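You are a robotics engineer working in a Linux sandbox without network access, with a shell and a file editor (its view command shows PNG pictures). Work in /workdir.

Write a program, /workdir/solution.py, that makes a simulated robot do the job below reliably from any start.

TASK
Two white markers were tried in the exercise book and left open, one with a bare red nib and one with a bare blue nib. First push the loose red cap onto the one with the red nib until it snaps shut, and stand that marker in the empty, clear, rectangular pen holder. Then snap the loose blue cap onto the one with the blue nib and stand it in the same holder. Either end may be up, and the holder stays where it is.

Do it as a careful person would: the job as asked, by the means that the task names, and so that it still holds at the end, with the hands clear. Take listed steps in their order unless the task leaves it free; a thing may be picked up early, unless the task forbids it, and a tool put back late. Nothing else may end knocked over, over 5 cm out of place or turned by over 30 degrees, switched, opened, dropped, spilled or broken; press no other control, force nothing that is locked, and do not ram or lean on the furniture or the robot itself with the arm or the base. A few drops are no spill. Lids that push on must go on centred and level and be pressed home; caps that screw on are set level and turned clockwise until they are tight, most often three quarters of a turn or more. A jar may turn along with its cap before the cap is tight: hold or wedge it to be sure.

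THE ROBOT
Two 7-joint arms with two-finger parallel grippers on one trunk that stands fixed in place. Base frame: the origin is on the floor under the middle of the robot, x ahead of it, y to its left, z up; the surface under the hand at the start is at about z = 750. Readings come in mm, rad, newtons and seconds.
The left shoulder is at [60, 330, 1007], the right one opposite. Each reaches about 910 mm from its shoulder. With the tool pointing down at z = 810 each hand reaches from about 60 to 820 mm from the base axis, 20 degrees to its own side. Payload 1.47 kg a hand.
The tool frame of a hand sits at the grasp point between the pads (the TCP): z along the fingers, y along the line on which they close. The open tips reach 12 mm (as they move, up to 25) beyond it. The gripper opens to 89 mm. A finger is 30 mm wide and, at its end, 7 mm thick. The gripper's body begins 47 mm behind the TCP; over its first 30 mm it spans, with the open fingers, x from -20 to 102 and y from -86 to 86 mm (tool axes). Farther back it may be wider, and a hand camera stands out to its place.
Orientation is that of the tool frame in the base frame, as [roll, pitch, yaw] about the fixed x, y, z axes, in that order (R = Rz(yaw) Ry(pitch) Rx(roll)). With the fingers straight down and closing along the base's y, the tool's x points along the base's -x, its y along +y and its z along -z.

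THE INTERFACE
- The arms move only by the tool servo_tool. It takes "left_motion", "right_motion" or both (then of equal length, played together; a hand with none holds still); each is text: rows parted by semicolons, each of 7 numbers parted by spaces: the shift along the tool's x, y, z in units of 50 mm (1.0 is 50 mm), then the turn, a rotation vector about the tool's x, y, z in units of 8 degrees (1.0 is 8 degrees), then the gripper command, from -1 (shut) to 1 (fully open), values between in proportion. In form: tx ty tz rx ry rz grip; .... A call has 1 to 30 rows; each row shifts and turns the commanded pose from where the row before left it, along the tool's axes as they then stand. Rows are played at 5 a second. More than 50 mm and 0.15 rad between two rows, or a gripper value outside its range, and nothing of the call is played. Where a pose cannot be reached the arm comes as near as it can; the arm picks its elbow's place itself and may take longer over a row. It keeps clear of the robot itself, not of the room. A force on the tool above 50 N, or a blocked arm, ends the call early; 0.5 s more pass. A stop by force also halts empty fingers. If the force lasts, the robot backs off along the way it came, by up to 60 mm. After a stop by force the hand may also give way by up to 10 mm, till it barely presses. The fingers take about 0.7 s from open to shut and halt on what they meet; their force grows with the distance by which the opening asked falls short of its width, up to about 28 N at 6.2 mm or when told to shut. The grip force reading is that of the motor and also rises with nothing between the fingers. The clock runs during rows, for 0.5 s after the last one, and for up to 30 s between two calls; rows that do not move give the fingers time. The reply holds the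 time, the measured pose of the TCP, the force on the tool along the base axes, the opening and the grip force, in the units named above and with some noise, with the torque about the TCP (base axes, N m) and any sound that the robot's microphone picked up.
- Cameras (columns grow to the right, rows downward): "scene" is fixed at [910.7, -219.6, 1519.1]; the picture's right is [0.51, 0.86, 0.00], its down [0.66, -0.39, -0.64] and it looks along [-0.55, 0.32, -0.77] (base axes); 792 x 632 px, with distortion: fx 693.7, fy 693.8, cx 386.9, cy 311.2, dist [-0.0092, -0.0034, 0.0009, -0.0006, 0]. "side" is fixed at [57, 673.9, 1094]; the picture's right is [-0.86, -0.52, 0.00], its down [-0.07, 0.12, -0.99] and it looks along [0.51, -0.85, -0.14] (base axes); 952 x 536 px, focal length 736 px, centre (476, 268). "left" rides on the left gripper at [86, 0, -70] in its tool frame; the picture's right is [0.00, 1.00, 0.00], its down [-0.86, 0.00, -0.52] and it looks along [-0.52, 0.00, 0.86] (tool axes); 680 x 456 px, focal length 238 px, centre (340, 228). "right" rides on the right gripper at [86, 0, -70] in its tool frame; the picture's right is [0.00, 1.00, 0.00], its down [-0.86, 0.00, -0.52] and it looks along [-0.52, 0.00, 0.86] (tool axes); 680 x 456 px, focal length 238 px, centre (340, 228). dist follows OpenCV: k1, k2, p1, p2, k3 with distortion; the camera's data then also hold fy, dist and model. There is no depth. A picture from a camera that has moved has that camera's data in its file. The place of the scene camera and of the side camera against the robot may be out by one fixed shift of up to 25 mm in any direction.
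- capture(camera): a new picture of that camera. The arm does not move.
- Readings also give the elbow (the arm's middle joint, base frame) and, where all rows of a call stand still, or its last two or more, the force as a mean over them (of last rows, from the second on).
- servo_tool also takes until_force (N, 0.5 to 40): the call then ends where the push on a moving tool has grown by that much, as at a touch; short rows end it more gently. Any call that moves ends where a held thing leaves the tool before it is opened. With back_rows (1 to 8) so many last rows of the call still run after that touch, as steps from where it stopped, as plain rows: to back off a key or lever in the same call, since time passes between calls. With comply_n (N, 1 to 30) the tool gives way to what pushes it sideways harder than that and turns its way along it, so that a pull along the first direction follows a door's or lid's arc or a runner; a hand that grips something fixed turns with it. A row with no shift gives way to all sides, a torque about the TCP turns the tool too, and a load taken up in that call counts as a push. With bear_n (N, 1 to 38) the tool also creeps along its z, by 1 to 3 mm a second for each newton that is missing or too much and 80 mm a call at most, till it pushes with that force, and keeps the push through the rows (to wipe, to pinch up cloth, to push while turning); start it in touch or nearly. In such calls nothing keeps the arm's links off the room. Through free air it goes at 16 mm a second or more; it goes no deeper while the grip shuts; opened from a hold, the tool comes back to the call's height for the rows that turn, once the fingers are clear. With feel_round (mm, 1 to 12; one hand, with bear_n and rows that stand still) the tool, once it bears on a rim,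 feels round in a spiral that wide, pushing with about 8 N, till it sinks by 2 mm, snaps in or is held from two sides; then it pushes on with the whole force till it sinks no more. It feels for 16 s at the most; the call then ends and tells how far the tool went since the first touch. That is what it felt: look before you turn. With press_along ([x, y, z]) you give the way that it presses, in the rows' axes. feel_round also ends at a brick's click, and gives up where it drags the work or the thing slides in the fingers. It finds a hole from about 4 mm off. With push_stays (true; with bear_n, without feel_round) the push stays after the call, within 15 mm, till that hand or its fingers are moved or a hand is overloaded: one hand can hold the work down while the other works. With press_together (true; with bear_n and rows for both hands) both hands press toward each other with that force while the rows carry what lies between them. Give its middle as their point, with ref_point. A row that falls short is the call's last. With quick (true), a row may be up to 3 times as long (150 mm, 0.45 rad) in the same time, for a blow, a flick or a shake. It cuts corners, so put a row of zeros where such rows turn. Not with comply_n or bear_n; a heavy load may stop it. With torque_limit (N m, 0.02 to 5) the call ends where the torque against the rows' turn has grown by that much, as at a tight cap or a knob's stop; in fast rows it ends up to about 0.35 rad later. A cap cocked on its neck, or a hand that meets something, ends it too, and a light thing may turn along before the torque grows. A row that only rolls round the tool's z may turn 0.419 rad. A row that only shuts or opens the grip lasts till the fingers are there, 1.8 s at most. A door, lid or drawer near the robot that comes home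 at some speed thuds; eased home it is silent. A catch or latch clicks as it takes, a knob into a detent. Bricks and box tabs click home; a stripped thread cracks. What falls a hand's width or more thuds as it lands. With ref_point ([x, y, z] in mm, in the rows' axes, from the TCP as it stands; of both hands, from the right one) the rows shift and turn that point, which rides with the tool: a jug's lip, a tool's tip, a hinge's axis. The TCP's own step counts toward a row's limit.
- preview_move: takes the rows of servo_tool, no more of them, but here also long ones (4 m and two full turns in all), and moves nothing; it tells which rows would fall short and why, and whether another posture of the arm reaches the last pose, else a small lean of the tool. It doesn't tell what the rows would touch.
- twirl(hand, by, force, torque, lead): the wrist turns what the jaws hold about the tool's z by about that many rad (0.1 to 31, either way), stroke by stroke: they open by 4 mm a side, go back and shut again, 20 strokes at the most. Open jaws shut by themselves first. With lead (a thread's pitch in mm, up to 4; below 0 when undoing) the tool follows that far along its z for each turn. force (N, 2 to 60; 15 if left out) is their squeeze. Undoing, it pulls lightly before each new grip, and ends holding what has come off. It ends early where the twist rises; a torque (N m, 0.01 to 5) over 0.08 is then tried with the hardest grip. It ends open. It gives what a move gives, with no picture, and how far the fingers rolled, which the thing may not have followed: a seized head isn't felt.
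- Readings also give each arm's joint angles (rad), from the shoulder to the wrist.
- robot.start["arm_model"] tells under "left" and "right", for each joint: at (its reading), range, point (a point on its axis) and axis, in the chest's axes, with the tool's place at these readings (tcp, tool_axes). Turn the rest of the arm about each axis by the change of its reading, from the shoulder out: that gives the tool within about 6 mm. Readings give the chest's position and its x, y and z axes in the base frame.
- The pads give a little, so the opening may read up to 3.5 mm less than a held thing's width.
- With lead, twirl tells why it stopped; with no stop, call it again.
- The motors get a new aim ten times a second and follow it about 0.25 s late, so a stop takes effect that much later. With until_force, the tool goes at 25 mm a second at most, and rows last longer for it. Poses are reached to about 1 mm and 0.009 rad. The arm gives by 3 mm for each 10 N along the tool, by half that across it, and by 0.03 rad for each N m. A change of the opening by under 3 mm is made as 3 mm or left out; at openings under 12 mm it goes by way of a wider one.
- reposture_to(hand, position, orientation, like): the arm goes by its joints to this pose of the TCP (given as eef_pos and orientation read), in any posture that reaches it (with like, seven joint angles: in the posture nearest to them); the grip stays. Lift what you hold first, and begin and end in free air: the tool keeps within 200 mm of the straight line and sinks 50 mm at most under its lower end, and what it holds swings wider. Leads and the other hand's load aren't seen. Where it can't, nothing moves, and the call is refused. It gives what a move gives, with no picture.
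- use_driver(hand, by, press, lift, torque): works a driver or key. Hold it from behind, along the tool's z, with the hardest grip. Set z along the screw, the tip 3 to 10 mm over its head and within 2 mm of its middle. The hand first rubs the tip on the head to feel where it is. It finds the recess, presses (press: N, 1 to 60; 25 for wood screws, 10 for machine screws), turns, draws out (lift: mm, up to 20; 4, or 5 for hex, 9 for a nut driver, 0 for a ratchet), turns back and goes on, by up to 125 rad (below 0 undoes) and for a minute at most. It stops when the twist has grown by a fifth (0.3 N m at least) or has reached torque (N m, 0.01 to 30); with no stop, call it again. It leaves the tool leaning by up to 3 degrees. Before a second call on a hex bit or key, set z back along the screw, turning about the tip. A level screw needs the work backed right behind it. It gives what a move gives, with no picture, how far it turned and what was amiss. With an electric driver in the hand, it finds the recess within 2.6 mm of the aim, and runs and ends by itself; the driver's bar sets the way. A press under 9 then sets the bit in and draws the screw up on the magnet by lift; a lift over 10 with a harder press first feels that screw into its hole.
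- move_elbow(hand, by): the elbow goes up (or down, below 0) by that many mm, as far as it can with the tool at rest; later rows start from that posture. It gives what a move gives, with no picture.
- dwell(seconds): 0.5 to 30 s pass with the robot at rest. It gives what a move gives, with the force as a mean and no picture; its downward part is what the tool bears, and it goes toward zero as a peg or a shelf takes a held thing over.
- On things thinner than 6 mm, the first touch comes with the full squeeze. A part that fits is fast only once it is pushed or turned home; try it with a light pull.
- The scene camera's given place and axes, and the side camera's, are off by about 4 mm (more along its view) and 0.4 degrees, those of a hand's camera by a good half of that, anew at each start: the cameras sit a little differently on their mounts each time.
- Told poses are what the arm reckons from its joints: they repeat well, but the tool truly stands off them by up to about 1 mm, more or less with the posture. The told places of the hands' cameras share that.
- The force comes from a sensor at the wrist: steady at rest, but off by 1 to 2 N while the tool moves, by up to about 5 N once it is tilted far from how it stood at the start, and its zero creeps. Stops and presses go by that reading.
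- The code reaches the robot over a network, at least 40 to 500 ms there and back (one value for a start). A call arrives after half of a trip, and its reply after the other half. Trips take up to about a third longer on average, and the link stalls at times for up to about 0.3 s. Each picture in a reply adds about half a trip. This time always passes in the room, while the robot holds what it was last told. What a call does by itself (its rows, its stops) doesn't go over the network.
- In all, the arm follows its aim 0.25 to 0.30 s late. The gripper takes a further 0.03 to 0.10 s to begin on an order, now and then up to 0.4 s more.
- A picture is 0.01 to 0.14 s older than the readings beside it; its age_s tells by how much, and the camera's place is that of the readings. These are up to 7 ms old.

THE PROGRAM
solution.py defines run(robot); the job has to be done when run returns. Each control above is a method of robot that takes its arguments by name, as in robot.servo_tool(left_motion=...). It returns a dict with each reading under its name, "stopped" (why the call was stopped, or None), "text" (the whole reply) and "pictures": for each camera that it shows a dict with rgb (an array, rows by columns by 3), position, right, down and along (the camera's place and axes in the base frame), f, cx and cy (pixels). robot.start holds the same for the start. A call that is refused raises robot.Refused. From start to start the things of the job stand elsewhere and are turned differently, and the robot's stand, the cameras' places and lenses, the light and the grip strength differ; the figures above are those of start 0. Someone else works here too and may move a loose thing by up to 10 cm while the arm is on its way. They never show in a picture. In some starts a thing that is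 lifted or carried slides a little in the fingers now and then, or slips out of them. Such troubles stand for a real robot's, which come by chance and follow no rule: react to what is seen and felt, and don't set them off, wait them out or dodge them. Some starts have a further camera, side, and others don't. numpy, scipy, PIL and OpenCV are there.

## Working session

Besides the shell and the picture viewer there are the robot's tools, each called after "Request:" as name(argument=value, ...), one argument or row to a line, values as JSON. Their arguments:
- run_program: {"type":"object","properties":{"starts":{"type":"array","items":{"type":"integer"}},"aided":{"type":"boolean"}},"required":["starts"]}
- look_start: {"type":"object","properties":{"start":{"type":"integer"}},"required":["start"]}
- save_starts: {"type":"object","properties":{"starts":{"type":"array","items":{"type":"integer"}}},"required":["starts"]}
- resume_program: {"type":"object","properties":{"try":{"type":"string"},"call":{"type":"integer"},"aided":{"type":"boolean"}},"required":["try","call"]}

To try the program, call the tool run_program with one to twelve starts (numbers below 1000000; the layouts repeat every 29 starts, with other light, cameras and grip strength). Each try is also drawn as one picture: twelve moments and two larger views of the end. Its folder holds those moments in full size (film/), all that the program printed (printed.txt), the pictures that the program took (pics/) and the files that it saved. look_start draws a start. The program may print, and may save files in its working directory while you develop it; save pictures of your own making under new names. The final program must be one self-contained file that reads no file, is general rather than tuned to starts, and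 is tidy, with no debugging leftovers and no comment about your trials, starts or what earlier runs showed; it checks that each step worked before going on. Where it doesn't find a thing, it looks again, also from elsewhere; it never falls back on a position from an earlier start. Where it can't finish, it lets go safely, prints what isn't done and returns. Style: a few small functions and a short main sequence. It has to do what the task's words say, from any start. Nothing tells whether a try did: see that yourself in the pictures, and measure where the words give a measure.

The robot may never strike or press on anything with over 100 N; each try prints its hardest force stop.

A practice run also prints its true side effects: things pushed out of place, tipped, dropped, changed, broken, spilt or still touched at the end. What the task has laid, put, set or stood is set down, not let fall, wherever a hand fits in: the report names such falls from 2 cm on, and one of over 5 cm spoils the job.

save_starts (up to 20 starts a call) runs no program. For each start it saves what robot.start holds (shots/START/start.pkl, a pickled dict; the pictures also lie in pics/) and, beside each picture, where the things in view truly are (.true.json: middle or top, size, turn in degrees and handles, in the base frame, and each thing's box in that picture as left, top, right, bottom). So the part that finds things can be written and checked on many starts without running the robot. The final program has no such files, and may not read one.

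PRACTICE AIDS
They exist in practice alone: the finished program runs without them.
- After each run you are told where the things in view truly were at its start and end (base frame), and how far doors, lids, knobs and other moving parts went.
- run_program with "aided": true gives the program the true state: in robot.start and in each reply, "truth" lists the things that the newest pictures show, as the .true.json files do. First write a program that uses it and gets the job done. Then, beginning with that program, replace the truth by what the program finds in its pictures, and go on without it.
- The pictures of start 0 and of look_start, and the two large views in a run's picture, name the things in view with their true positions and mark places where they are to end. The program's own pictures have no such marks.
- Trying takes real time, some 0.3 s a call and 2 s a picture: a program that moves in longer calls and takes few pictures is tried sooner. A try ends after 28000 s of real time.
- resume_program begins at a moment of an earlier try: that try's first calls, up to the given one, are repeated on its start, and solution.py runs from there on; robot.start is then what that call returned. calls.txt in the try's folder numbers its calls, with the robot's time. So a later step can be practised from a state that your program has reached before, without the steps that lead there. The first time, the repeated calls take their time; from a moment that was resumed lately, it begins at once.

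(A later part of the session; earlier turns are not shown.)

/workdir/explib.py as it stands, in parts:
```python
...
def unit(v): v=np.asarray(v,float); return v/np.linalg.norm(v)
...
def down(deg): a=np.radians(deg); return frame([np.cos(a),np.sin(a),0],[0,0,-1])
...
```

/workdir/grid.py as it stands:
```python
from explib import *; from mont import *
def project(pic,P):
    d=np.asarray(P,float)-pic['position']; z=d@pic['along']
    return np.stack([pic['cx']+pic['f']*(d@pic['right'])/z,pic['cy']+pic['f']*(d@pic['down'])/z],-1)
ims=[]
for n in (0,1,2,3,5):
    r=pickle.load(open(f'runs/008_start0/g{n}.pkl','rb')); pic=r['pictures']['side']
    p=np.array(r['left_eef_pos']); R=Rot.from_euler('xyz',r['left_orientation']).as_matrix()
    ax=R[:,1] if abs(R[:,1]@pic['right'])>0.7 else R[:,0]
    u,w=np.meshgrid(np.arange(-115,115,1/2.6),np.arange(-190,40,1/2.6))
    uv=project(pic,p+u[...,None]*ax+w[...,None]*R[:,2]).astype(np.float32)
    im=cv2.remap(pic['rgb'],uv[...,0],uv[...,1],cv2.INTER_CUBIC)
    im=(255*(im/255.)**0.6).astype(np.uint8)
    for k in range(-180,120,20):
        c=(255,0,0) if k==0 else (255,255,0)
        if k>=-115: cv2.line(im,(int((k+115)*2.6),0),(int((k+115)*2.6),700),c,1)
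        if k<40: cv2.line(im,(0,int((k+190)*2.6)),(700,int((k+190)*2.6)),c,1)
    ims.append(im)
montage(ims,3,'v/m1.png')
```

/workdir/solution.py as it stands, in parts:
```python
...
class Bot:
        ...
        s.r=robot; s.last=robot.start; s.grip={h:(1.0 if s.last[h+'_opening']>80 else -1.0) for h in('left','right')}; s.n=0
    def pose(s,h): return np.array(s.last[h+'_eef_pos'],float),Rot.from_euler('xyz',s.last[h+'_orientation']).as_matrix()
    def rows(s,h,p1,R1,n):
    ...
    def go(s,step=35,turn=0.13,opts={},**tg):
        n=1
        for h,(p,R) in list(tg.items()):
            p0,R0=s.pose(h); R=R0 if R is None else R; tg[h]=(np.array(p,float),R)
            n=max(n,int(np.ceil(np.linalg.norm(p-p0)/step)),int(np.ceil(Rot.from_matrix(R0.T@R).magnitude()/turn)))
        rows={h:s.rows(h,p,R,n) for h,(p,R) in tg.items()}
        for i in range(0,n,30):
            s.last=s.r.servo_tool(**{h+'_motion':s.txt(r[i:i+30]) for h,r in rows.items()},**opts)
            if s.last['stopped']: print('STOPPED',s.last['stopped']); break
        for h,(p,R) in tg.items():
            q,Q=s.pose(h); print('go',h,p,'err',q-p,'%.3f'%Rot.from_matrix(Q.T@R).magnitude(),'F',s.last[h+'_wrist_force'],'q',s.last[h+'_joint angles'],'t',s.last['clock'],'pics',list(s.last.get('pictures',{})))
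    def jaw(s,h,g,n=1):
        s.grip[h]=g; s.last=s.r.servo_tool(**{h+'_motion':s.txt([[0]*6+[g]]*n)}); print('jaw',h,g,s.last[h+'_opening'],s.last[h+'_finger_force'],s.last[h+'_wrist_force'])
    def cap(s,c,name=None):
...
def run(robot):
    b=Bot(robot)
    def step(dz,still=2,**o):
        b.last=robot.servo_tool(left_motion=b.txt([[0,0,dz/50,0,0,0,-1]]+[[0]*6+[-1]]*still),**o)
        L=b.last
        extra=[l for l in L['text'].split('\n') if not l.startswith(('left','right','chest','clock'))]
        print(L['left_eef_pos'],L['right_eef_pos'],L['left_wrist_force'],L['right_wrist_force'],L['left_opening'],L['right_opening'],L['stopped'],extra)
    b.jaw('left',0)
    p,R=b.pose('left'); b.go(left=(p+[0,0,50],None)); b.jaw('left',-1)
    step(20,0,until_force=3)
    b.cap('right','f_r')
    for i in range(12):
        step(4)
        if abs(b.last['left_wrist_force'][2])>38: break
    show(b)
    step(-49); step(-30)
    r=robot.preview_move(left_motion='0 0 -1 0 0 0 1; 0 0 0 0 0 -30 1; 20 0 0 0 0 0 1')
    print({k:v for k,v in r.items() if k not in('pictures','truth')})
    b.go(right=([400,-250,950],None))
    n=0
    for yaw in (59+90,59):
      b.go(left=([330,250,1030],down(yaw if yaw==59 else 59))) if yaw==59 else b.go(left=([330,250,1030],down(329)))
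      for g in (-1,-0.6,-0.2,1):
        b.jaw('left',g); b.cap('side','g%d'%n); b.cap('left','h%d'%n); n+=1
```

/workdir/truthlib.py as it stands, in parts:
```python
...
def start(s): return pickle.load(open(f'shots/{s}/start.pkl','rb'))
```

View /workdir/v/m1.png

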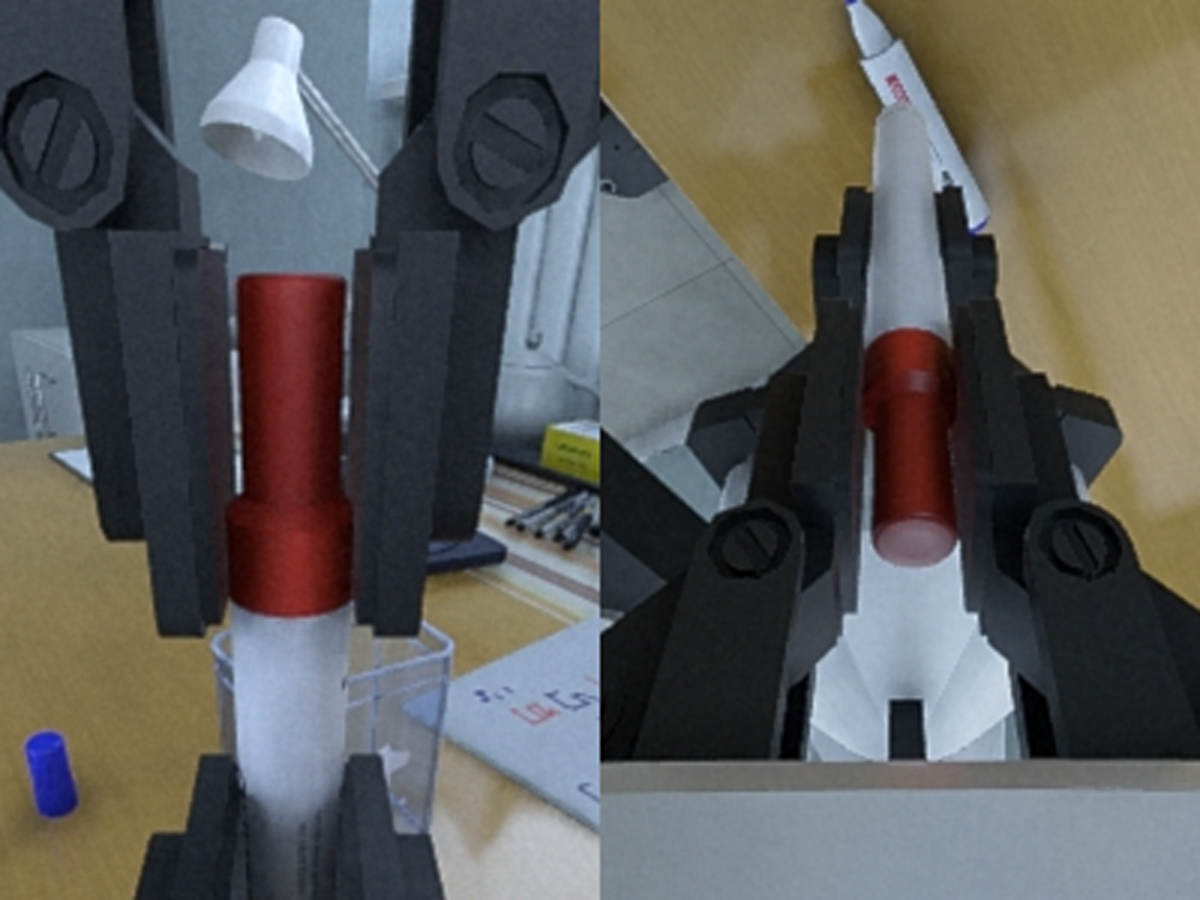

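```bash
cd /workdir; sed -i "s/p=np.array(r\['left_eef_pos'\]); R=Rot.*/p=np.array([330,250,1030.]); R=down(329 if n<4 else 59)/" grid.py; python3 grid.py; python3 -c "
import pickle; r=pickle.load(open('runs/008_start0/h0.pkl','rb')); print({k:v for k,v in r.items() if k not in('truth','pictures')}); print({k:v for k,v in r['pictures']['left'].items() if k!='rgb'})"
```

```text
{'stopped': None, 'text': 'taken', 'taken': ''}
{'position': array([ 402.3,  205.3, 1099.5]), 'right': array([-0.5137, -0.8579, -0.0045]), 'down': array([-0.736 ,  0.4379,  0.5161]), 'along': array([-0.4408,  0.2684, -0.8565]), 'f': 237.5, 'cx': 340.0, 'cy': 228.0, 'age_s': 0.041}
```

View /workdir/v/m1.png

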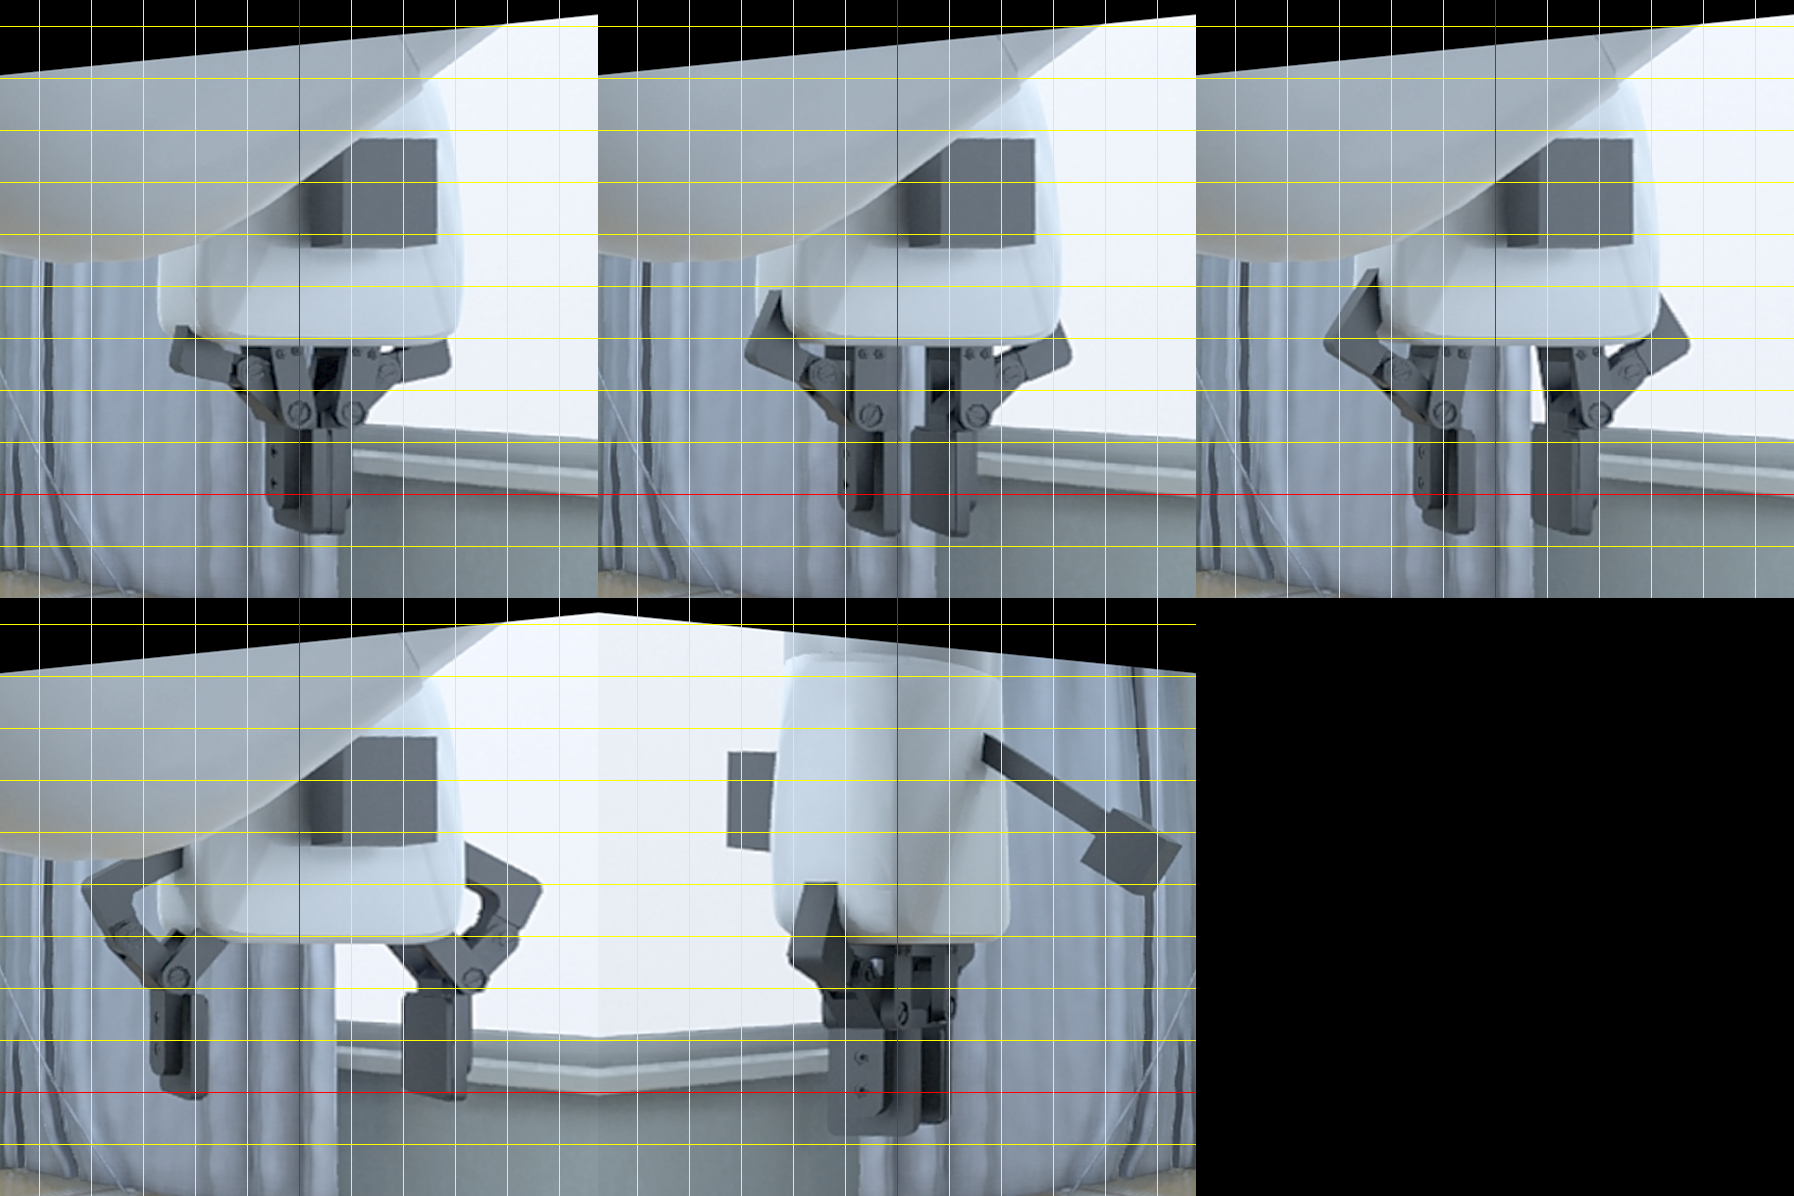

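```bash
cd /workdir; cat > kin.py <<'E'
from explib import *; from truthlib import *
M=start(0)['arm_model']
def fk(h,q):
    m=M[h]; R=np.eye(3); t=np.zeros(3); P=[];A=[]
    for a0,a,p,ax in zip(m['at'],q,m['point'],m['axis']):
        p=np.array(p);ax=unit(ax); P.append(R@p+t);A.append(R@ax)
        Q=Rot.from_rotvec(ax*(a-a0)).as_matrix(); t=R@(p-Q@p)+t; R=R@Q
    return R@np.array(m['tcp'])+t+[0,0,1007],R@np.array(m['tool_axes']).T,np.array(P)+[0,0,1007],np.array(A)
def ik(h,q,p,R,n=60):
    q=np.array(q,float)
    for i in range(n):
        t,Q,P,A=fk(h,q); e=np.r_[(p-t)/300,Rot.from_matrix(R@Q.T).as_rotvec()]
        if np.linalg.norm(e)<1e-4: break
        e*=min(1,0.1/np.linalg.norm(e))
        J=np.vstack([np.cross(A,t-P).T/300,A.T]); q+=J.T@np.linalg.solve(J@J.T+1e-4*np.eye(6),e)
    return q,np.linalg.norm(e)
def ori(yaw,tilt): return down(yaw)@Rot.from_rotvec([0,np.radians(tilt),0]).as_matrix()
if __name__=='__main__':
    print(fk('right',[0.962, 0.305, -0.717, 2.641, 2.382, 1.518, -2.82])[:2]); print(ori(60,90))
    for yaw in (30,60,90,110):
      for tilt in (45,70,90,105):
        q=[1.091, 0.253, -0.878, 2.032, 0.241, 0.965, -1.48]
        for s in np.linspace(0,1,20):
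            q,e=ik('right',q,np.array([540,-200,900])*(1-s)+s*np.array([520,-30,930.]),ori(90+(yaw-90)*s,tilt*s))
        print(yaw,tilt,q,'%.3f'%e,fk('right',q)[2][[3,4]].round().ravel())
E
python3 kin.py
```

```text
(array([480.58, -60.15, 899.45]), array([[-0.01,  0.87,  0.5 ],
       [ 0.  , -0.5 ,  0.87],
       [ 1.  ,  0.01,  0.  ]]))
[[ 0.    0.87  0.5 ]
 [ 0.   -0.5   0.87]
 [ 1.    0.   -0.  ]]
30 45 [ 1.23  0.15 -0.45  2.21  1.84 -0.14 -1.61] 0.000 [ 112. -253. 1290.  333.  -50. 1107.]
30 70 [ 1.3   0.05 -0.7   2.4   3.25  0.52 -3.18] 0.000 [ 107. -287. 1298.  343. -136. 1086.]
30 90 [ 1.22  0.18 -0.59  2.58  3.26  1.15 -3.09] 0.000 [ 120. -251. 1287.  304. -150. 1006.]
30 105 [ 1.15  0.42 -0.48  2.59  3.37  1.62 -2.99] 0.000 [ 147. -193. 1256.  291. -149.  939.]
60 45 [ 1.19  0.07 -0.64  2.29  1.4   0.38 -1.73] 0.000 [ 112. -285. 1297.  372. -136. 1113.]
60 70 [ 1.05  0.09 -0.65  2.4   2.17  0.79 -2.53] 0.000 [ 122. -286. 1295.  377. -191. 1073.]
60 90 [ 0.9   0.27 -0.61  2.5   2.4   1.36 -2.75] 0.000 [ 158. -254. 1278.  371. -229. 1000.]
60 105 [ 0.76  0.48 -0.48  2.48  2.52  1.79 -2.82] 0.000 [ 205. -225. 1245.  371. -241.  936.]
90 45 [ 0.95  0.22 -0.64  2.08  1.16  0.97 -1.98] 0.000 [ 147. -262. 1284.  450. -183. 1126.]
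90 70 [ 0.75  0.34 -0.59  2.14  1.59  1.33 -2.38] 0.000 [ 181. -257. 1269.  467. -243. 1066.]
90 90 [ 0.57  0.52 -0.5   2.13  1.81  1.7  -2.56] 0.000 [ 229. -251. 1239.  479. -277.  994.]
90 105 [ 0.45  0.68 -0.38  2.09  1.93  1.96 -2.66] 0.000 [ 268. -251. 1205.  485. -286.  931.]
110 45 [ 0.8   0.39 -0.59  1.84  1.04  1.32 -2.16] 0.000 [ 187. -241. 1261.  510. -188. 1134.]
110 70 [ 0.58  0.55 -0.51  1.82  1.36  1.65 -2.38] 0.000 [ 235. -246. 1233.  544. -248. 1066.]
110 90 [ 0.42  0.72 -0.4   1.77  1.55  1.92 -2.48] 0.000 [ 277. -255. 1196.  561. -278.  990.]
110 105 [ 0.33  0.86 -0.3   1.72  1.66  2.1  -2.52] 0.000 [ 306. -263. 1161.  566. -284.  926.]
```

```bash
cd /workdir; cat > aided.py <<'E'
import numpy as np, cv2, pickle, itertools
from scipy.spatial.transform import Rotation as Rot
np.set_printoptions(precision=1,suppress=True,linewidth=160)
UP=np.array([0,0,1.]); DESK=750.
def unit(v): v=np.asarray(v,float); return v/np.linalg.norm(v)
def heading(d): return np.array([np.cos(np.radians(d)),np.sin(np.radians(d)),0])
def wrap(d): return (d+180)%360-180
def posture(yaw,tilt=0,roll=0): return Rot.from_euler('ZXY',[yaw,180+roll,tilt],degrees=True).as_matrix()
class Stop(Exception): pass
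class Hand:
    def __init__(s,robot,state,side):
        s.robot,s.state,s.side=robot,state,side; s.grip=1.
        s.shoulder=np.array(state['arm_model'][side]['point'][0])+state['chest position']
    def read(s,k): return np.array(s.state[s.side+'_'+k],float)
    @property
    def pos(s): return s.read('eef_pos')
    @property
    def rot(s): return Rot.from_euler('xyz',s.read('orientation')).as_matrix()
    def bearing(s,p): d=p-s.shoulder; return np.degrees(np.arctan2(d[1],d[0]))
    def play(s,rows,**o):
        for i in range(0,len(rows),30):
            r=s.robot.servo_tool(**{s.side+'_motion':';'.join(' '.join('%.5f'%v for v in [*row,s.grip]) for row in rows[i:i+30])},**o)
            s.state.update(r); s.heard=r.get('heard','')
            extra=[l for l in r['text'].split('\n') if not l.startswith(('left','right','chest','clock'))]
            if extra or r['stopped']: print('  !',s.side,r['clock'],s.pos,r['stopped'],extra,s.read('opening'))
            if r['stopped']:
                if 'until_force' in o and 'left' not in r['stopped'].replace('left hand',''): return r['stopped']
                raise Stop(r['stopped'])
    def move(s,p,R=None,step=30,still=0,**o):
        p0,R0=s.pos,s.rot; R=R0 if R is None else R; p=np.asarray(p,float)
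        yaw=lambda M:np.degrees(np.arctan2(M[0,1],-M[1,1]))
        near=s.bearing(p0)+np.degrees(s.read('joint angles')[6])*(1 if s.side=='left' else -1)
        y0=near+wrap(yaw(R0)-near); y1=s.bearing(p)+wrap(yaw(R)-s.bearing(p))
        A=posture(y0).T@R0; rv=Rot.from_matrix(A.T@posture(y1).T@R).as_rotvec()
        n=int(np.ceil(max(np.linalg.norm(p-p0)/step,(abs(np.radians(y1-y0))+np.linalg.norm(rv))/0.14,1)))
        Rs=[posture(y0+(y1-y0)*t)@A@Rot.from_rotvec(rv*t).as_matrix() for t in np.linspace(0,1,n+1)]
        rows=[[*(a.T@(p-p0)/n/50),*(Rot.from_matrix(a.T@b).as_rotvec(degrees=True)/8)] for a,b in zip(Rs,Rs[1:])]
        r=s.play(rows+[[0]*6]*still,**o)
        if not o and step>5 and (np.linalg.norm(s.pos-p)>3 or Rot.from_matrix(s.rot.T@R).magnitude()>0.03): print('  short',s.side,p,s.pos,s.read('joint angles'))
        return r
    def jaws(s,mm): s.grip=np.clip(mm/44.5-1,-1,1); s.play([[0]*6])
    def look(s,name=None,cam=None):
        r=s.robot.capture(camera=cam or s.side)
        for t in r.get('truth',[]):
            s.state['T'][t['name']]=t
        pic=r['pictures'][cam or s.side]
        if name: pickle.dump(dict(pic=pic,T=dict(s.state['T']),read={k:v for k,v in s.state.items() if k.startswith(('left','right'))}),open(name+'.pkl','wb'))
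        return pic
def hand_points(w):
    boxes=[(-15,15,w/2,w/2+7,15,25),(-15,15,w/2,w/2+14,-15,15),(-15,15,w/2,w/2+32,-32,-15),(-12,12,w/2,w/2+53,-62,-34),(-22,22,0,52,-70,-47),(-38,38,0,52,-160,-70),(-58,-35,0,21,-124,-84),(68,104,0,15,-98,-65)]
    P=np.vstack([np.stack(np.meshgrid(*[np.linspace(a,b,int((b-a)/12)+2) for a,b in zip(B[::2],B[1::2])]),-1).reshape(-1,3) for B in boxes])
    return np.vstack([P,P*[1,-1,1]])
def clearance(P,holder,others):
    c,yaw=holder; q=(P-c)@np.column_stack([heading(yaw),heading(yaw+90),UP])
    d=np.linalg.norm(np.maximum(np.column_stack([abs(q[:,0])-42,abs(q[:,1])-27.5,P[:,2]-852]),0),axis=1).min()
    for a,b,r in others:
        t=np.clip((P-a)@(b-a)/((b-a)@(b-a)),0,1); d=min(d,np.linalg.norm(P-a-t[:,None]*(b-a),axis=1).min()-r)
    return d
N={'red':'red whiteboard marker','blue':'blue big-tank marker'}; YAW={'red':171.5,'blue':86}; LEN={'red':141,'blue':120}; CAP={'red':36,'blue':39}
def run(robot):
    st=dict(robot.start); st['T']={t['name']:t for t in st['truth']}; T=st['T']
    L,R=Hand(robot,st,'left'),Hand(robot,st,'right'); seen={}
    def report(tag,full=False):
        for n,t in T.items():
            if n=='pen holder' or n.replace(' cap','') in N.values():
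                v=(t['centre'],t['yaw'],t['tilt'])
                if n in seen and seen[n]!=v: print('   ',tag,n[:4],n[-6:],*v)
                seen[n]=v
    hol=lambda:(np.array(T['pen holder']['centre']),T['pen holder']['yaw'])
    def others(skip):
        o=[]
        for c,n in N.items():
            if n!=skip: p=np.array(T[n]['centre']); a=heading(YAW[c])*(LEN[c]/2-5) if T[n]['tilt']>60 else UP*70; o.append((p-a,p+a,9))
            if n+' cap'!=skip and n+' cap' in T: p=np.array(T[n+' cap']['centre']); o.append((p-UP*12,p+UP*12,9))
        return o
    try:
        report('start')
        R.move([560,-170,1000],posture(180)); L.move([560,170,1000],posture(170+0*180) if 0 else posture(-175))
        R.look('s_r'); L.look('s_l'); report('survey')
        for k,c in enumerate(N):
            L.move([520,250,1000],posture(0)); R.move([500,-280,1000])
            m=np.array(T[N[c]]['centre']); R.move([m[0],m[1],900],posture(YAW[c])); R.look(c+'_hm'); R.look(cam='scene'); report('hover marker')
            m2=np.array(T[N[c]]['centre'])
            if np.linalg.norm(m2-m)>5: print('MOVED marker'); R.look('moved'); return
            best=None; H=hand_points(32)
            for tilt,sh,roll in itertools.product((0,10,20),(0,-10,-20,10),(0,-7,7)):
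                Q=posture(YAW[c],tilt,roll); g=m+heading(YAW[c])*(LEN[c]/2-60+sh); p=g-Q[:,2]*18
                p[2]+=DESK+2-(p+H@Q.T)[:,2].min()
                s=min(clearance(p+H@Q.T,hol(),others(N[c])),12)-tilt*.1-abs(sh)*.05-abs(roll)*.3
                if best is None or s>best[0]: best=(s,tilt,sh,roll,p,Q)
            print(c,'marker grasp',np.array(best[:4])); _,mt,_,_,p,Q=best
            R.jaws(32); R.move(p+UP*110,Q); R.move(p+UP*30); R.look(c+'_lm'); R.look(cam='scene'); report('low marker')
            if np.linalg.norm(np.array(T[N[c]]['centre'])-m)>5: print('MOVED marker low'); return
            R.move(p,Q,step=12); R.jaws(0); print('  grip',R.read('opening'),R.read('finger_force'))
            nib=R.rot.T@(m+heading(YAW[c])*LEN[c]/2-R.pos); ax=R.rot.T@heading(YAW[c])
            R.move(p+UP*170); R.look(c+'_um'); R.move([520,-220,950],posture(90,90+mt)); R.look(c+'_wm')
            q=np.array(T[N[c]+' cap']['centre']); L.move([q[0],q[1],930],posture(0)); L.look(c+'_hc'); L.look(cam='scene'); report('hover cap')
            q2=np.array(T[N[c]+' cap']['centre'])
            if np.linalg.norm(q2-q)>5: print('MOVED cap')
            q=q2; best=None
            for yaw,tilt in itertools.product(range(-165,135,15),(0,-15,-30)):
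                Q=posture(yaw,tilt); p=np.array([q[0],q[1],DESK+17+5*np.tan(np.radians(-tilt))])-Q[:,2]*25
                s=min(clearance(p+H@Q.T,hol(),others(N[c]+' cap')),15)+tilt*.15-abs(yaw-30)*.01
                if best is None or s>best[0]: best=(s,yaw,tilt,p,Q)
            print(c,'cap grasp',np.array(best[:3])); _,_,ct,p,Q=best
            L.jaws(32); L.move(p+UP*120,Q); L.move(p+UP*35); L.look(c+'_lc'); L.look(cam='scene'); report('low cap')
            if np.linalg.norm(np.array(T[N[c]+' cap']['centre'])-q)>5: print('MOVED cap low'); return
            L.move(p,Q,step=12); L.jaws(0); print('  grip',L.read('opening'),L.read('finger_force'))
            mouth=L.rot.T@(np.array([q[0],q[1],DESK])-L.pos); cax=L.rot.T@-UP
            L.move(p+UP*160); L.look(c+'_uc'); L.move([540,150,1070],posture(90,ct))
            meet=np.array([520,-20,1000.]); Q=posture(90,90+mt); Q=Rot.align_vectors([UP],[Q@ax])[0].as_matrix()@Q
            R.move(meet-Q@nib,Q); Q=posture(90,ct); L.move(meet+UP*25-Q@mouth,Q); L.move(meet+UP*15-Q@mouth,Q,still=1)
            L.look(cam='scene'); L.look(cam='side') if 'side' in robot.start['pictures'] else 0; R.look(c+'_mr'); L.look(c+'_ml'); report('meet')
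            tn=np.array(T[N[c]]['centre'])+UP*LEN[c]/2; tm=np.array(T[N[c]+' cap']['centre'])-UP*CAP[c]/2
            print('  in hand drift: nib',tn-(R.pos+R.rot@nib),'mouth',tm-(L.pos+L.rot@mouth))
            d=tn-tm; L.move(L.pos+[d[0],d[1],0],Q); z0=L.pos[2]+d[2]; f0=L.read('wrist_force')
            L.move(L.pos+UP*(d[2]-18),Q,step=8); log=[]
            for i in range(40):
                L.play([[*(L.rot.T@-UP*1.5/50),0,0,0],[0]*6]); f=L.read('wrist_force')-f0
                depth=(R.pos+R.rot@nib)[2]-(L.pos+L.rot@mouth)[2]; log.append((round(depth,1),round(f[2],1)))
                if 'snap' in L.heard or depth>42 or f[2]>32: break
            print('  push',' '.join('%.0f:%.0f'%x for x in log)); print('SNAP',c,L.heard,max(x[1] for x in log))
            R.look(c+'_pr'); L.look(c+'_pl'); report('pushed')
            if 'snap' not in L.heard: return
            L.play([[*(L.rot.T@UP*f[2]/50),0,0,0],[0]*6]); print('  relaxed',L.read('wrist_force')-f0)
            R.jaws(45); R.move(R.pos+[0,-70,0]); R.look(c+'_or'); L.look(c+'_ol'); report('released'); R.move([480,-300,1000],posture(90))
            hc,hy=hol(); L.move([hc[0],hc[1],1050],posture(0,ct)); L.look(c+'_hh'); L.look(cam='scene'); report('over holder'); 
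            if np.linalg.norm(hol()[0]-hc)>5: print('MOVED holder')
            hc,hy=hol(); sg=1-2*k; foot=mouth+cax*(LEN[c]-26)
            g=hc+heading(hy)*20*sg; g[2]=870; Q=posture(0,ct)
            L.move(g-Q@foot,Q); g[2]=772; L.move(g-Q@foot,Q,step=15); g[2]=740; L.move(g-Q@foot,Q,step=2,until_force=2)
            g=L.pos+L.rot@foot; print('  foot at',g,L.read('wrist_force'))
            lean=Rot.from_rotvec(np.cross(UP,unit(heading(hy)*11*sg+heading(hy+90)*16))*np.radians(8)).as_matrix()
            Q=lean@L.rot; L.move(g+UP*1-Q@foot,Q,step=5); print('  leaned',L.read('wrist_force')); L.jaws(34); L.move(L.pos+UP*90); L.look(c+'_end'); L.look(cam='scene'); report('stood')
    except Stop as e:
        print('STOP',e); L.look('stop_l'); R.look('stop_r'); L.look(cam='scene'); report('after stop')
E
cp aided.py solution.py
```

```text
(no output)
```

Request:
run_program(
  starts=[0],
  aided=true,
)

```text
start 0: the program ran to its end; ended at 152 s after 146 calls; force stops 0; side effects: none; picture: runs/009_start0/film.png
truly, at the start (base frame, mm): red whiteboard marker middle [570.0, -141.0, 758.0], turned 117.0 degrees; pen holder middle [581.0, 85.0, 801.0], turned 178.0 degrees; blue big-tank marker middle [483.0, -70.0, 759.0], turned 86.0 degrees; blue big-tank marker cap middle [480.0, 169.0, 769.0], turned -90.0 degrees; red whiteboard marker cap middle [600.0, 200.0, 768.0], turned -90.0 degrees
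truly, at the end (base frame, mm): red whiteboard marker middle [552.0, 74.0, 824.0], turned 178.0 degrees; pen holder middle [581.0, 85.0, 801.0], turned 178.0 degrees; blue big-tank marker middle [602.0, 84.0, 813.0], turned 180.0 degrees; blue big-tank marker cap middle [603.0, 85.0, 866.0], turned -120.0 degrees; red whiteboard marker cap middle [544.0, 63.0, 886.0], turned -122.0 degrees; exercise book's left page middle [789.0, 99.0, 754.0], its own corners [[677.0, 154.0, 753.0], [694.0, 17.0, 752.0], [902.0, 44.0, 752.0], [885.0, 180.0, 756.0]], 100% lying open; exercise book cover middle [790.0, 97.0, 752.0], turned to 0.0 degrees (shut 180.0, open 0.0); exercise book's right page middle [807.0, -40.0, 754.0], its own corners [[694.0, 15.0, 752.0], [711.0, -121.0, 754.0], [920.0, -95.0, 753.0], [902.0, 42.0, 752.0]], 100% lying open; exercise book middle [807.0, -41.0, 752.0], turned -83.0 degrees; scale tare key middle [723.0, 335.0, 766.0], slid to -0.0 (shut 0.0, open 2.0); charging pad middle [700.0, -485.0, 754.0], turned -90.0 degrees; right desk drawer middle [579.0, -170.0, 652.0], slid to 0.0 (shut 0.0, open 320.0); red permanent marker cap middle [928.0, -59.0, 759.0], turned -76.0 degrees; desk scale middle [806.0, 379.0, 759.0], turned -98.0 degrees; red permanent marker middle [934.0, -115.0, 758.0], turned -76.0 degrees
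truly, parts that move: right desk drawer slides from 0 (shut) to 320 (open) mm: 0 at the start, 0 to 0 on the way, 0 at the end; exercise book cover turns from 180 (shut) to 0 (open) degrees: 0 at the start, 0 to 0 on the way, 0 at the end; scale tare key slides from 0 (shut) to 2 (open) mm: -0 at the start, -0 to -0 on the way, -0 at the end; scale power key slides from 0 (shut) to 2 (open) mm: -0 at the start, -0 to -0 on the way, -0 at the end
1.   0.  -0.1] mouth [-0.3  0.2  0.6]
  ! left 61.7 [ 518.7  -21.1 1013.9] None ['heard: snap'] 14.3
  push 20:0 21:0 23:0 24:0 24:3 24:4 24:6 24:8 24:10 24:11 25:12 25:14 25:16 26:16
SNAP red snap 16.4
    pushed red  marker [519.0, -21.0, 927.0] -91.0 0
    pushed red  er cap [519.0, -21.0, 990.0] -32.0 1
  relaxed [-0.1  0.6 -0.6]
    released red  marker [518.0, -20.0, 932.0] -91.0 1
    released red  er cap [518.0, -20.0, 996.0] -32.0 1
    over holder red  marker [582.0, 86.0, 962.0] 179.0 1
    over holder red  er cap [581.0, 85.0, 1026.0] -121.0 1
  ! left 77.9 [559.8  86.2 911. ] stopped in row 12 (left hand): the force on the tool changed by as much as was asked; the commanded pose now lies on the row's line, as far along as the tool got ["stopped in row 12 (left hand): the force on the tool changed by as much as was asked; the commanded pose now lies on the row's line, as far along as the tool got"] 14.3
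  foot at [560.4  85.5 753.5] [ 0.2 -0.1 -0.2]
  leaned [ 0.  -0.2 -0.8]
    stood red  marker [552.0, 74.0, 824.0] 178.0 12
    stood red  er cap [544.0, 63.0, 886.0] -122.0 12
blue marker grasp [12.  0.  0.  0.]
  grip 17.6 27.5
    hover cap blue marker [520.0, -202.0, 950.0] -90.0 0
blue cap grasp [15. 30.  0.]
  grip 18.4 28.3
    meet blue marker [521.0, -20.0, 939.0] -90.0 0
    meet blue er cap [521.0, -20.0, 1035.0] -30.0 0
  in hand drift: nib [ 1.  -0.2 -0.8] mouth [ 1.2  0.  -0.1]
  ! left 132.3 [ 521.6  -20.5 1010.8] None ['heard: snap'] 18.4
  push 20:-0 22:-0 23:-0 25:-0 26:-0 27:1 27:3 27:5 27:6 27:8 27:10 27:11 27:13 28:14
SNAP blue snap 13.7
    pushed blue marker [522.0, -21.0, 936.0] -90.0 1
    pushed blue er cap [522.0, -20.0, 988.0] -30.0 1
  relaxed [ 0.6  0.7 -1.5]
    released blue marker [521.0, -20.0, 941.0] -90.0 0
    released blue er cap [521.0, -20.0, 994.0] -30.0 0
    over holder blue marker [582.0, 86.0, 975.0] 180.0 0
    over holder blue er cap [581.0, 85.0, 1027.0] -120.0 0
  ! left 148.5 [601.2  83.5 888. ] stopped in row 12 (left hand): the force on the tool changed by as much as was asked; the commanded pose now lies on the row's line, as far along as the tool got ["stopped in row 12 (left hand): the force on the tool changed by as much as was asked; the commanded pose now lies on the row's line, as far along as the tool got"] 18.4
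  foot at [600.4  83.9 751.7] [ 0.5 -0.7 -0.5]
  leaned [ 0.7  0.  -0.4]
    stood blue marker [601.0, 84.0, 813.0] 180.0 0
    stood blue er cap [601.0, 84.0, 866.0] -120.0 0
```

```bash
cd /workdir; ls runs; cat runs/009_start0/printed.txt | cut -c1-200 | head -30
```

```text
003_start19
004_start0
005_start0
006_start0
007_start0
008_start0
009_start0
red marker grasp [12.  0.  0.  0.]
  grip 15.7 27.6
    hover cap red  marker [521.0, -202.0, 938.0] -91.0 0
red cap grasp [15. 30.  0.]
    low cap red  marker [521.0, -201.0, 938.0] -91.0 0
  grip 14.3 27.3
    meet red  marker [518.0, -20.0, 930.0] -91.0 0
    meet red  er cap [520.0, -20.0, 1033.0] -30.0 0
  in hand drift: nib [-1.   0.  -0.1] mouth [-0.3  0.2  0.6]
  ! left 61.7 [ 518.7  -21.1 1013.9] None ['heard: snap'] 14.3
  push 20:0 21:0 23:0 24:0 24:3 24:4 24:6 24:8 24:10 24:11 25:12 25:14 25:16 26:16
SNAP red snap 16.4
    pushed red  marker [519.0, -21.0, 927.0] -91.0 0
    pushed red  er cap [519.0, -21.0, 990.0] -32.0 1
  relaxed [-0.1  0.6 -0.6]
    released red  marker [518.0, -20.0, 932.0] -91.0 1
    released red  er cap [518.0, -20.0, 996.0] -32.0 1
    over holder red  marker [582.0, 86.0, 962.0] 179.0 1
    over holder red  er cap [581.0, 85.0, 1026.0] -121.0 1
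  ! left 77.9 [559.8  86.2 911. ] stopped in row 12 (left hand): the force on the tool changed by as much as was asked; the commanded pose now lies on the row's line, as far along as the tool got ["st
  foot at [560.4  85.5 753.5] [ 0.2 -0.1 -0.2]
  leaned [ 0.  -0.2 -0.8]
    stood red  marker [552.0, 74.0, 824.0] 178.0 12
    stood red  er cap [544.0, 63.0, 886.0] -122.0 12
blue marker grasp [12.  0.  0.  0.]
  grip 17.6 27.5
    hover cap blue marker [520.0, -202.0, 950.0] -90.0 0
blue cap grasp [15. 30.  0.]
  grip 18.4 28.3
    meet blue marker [521.0, -20.0, 939.0] -90.0 0
```

View /workdir/runs/009_start0/film.png

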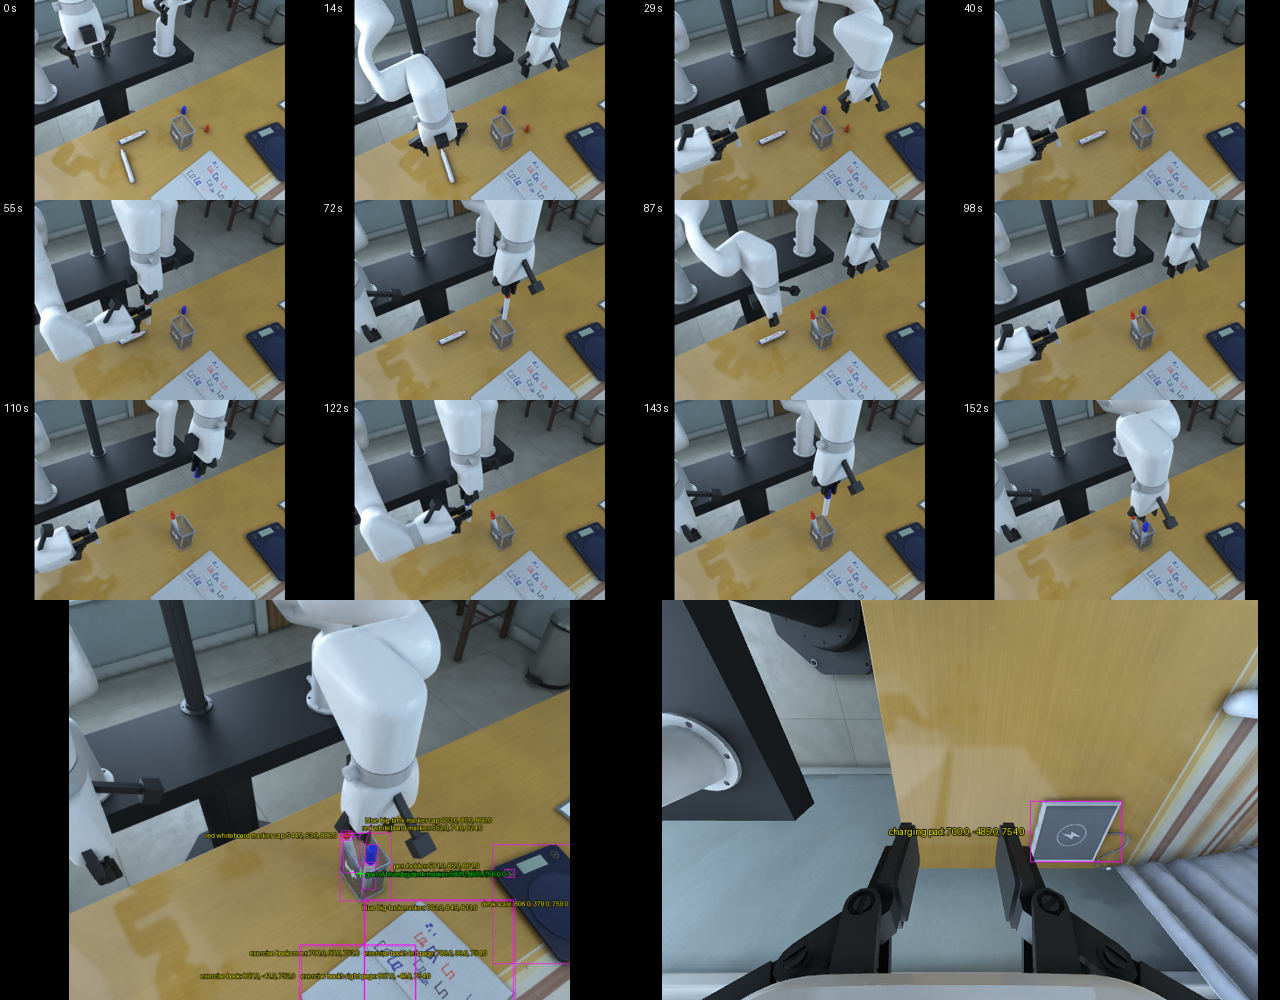

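```bash
cd /workdir; cat > loghdr.py <<'E'
import builtins
def print(*a):
    with open('log.txt','a') as f: builtins.print(*a,file=f)
E
cat loghdr.py aided.py > solution.py
```

```text
(no output)
```

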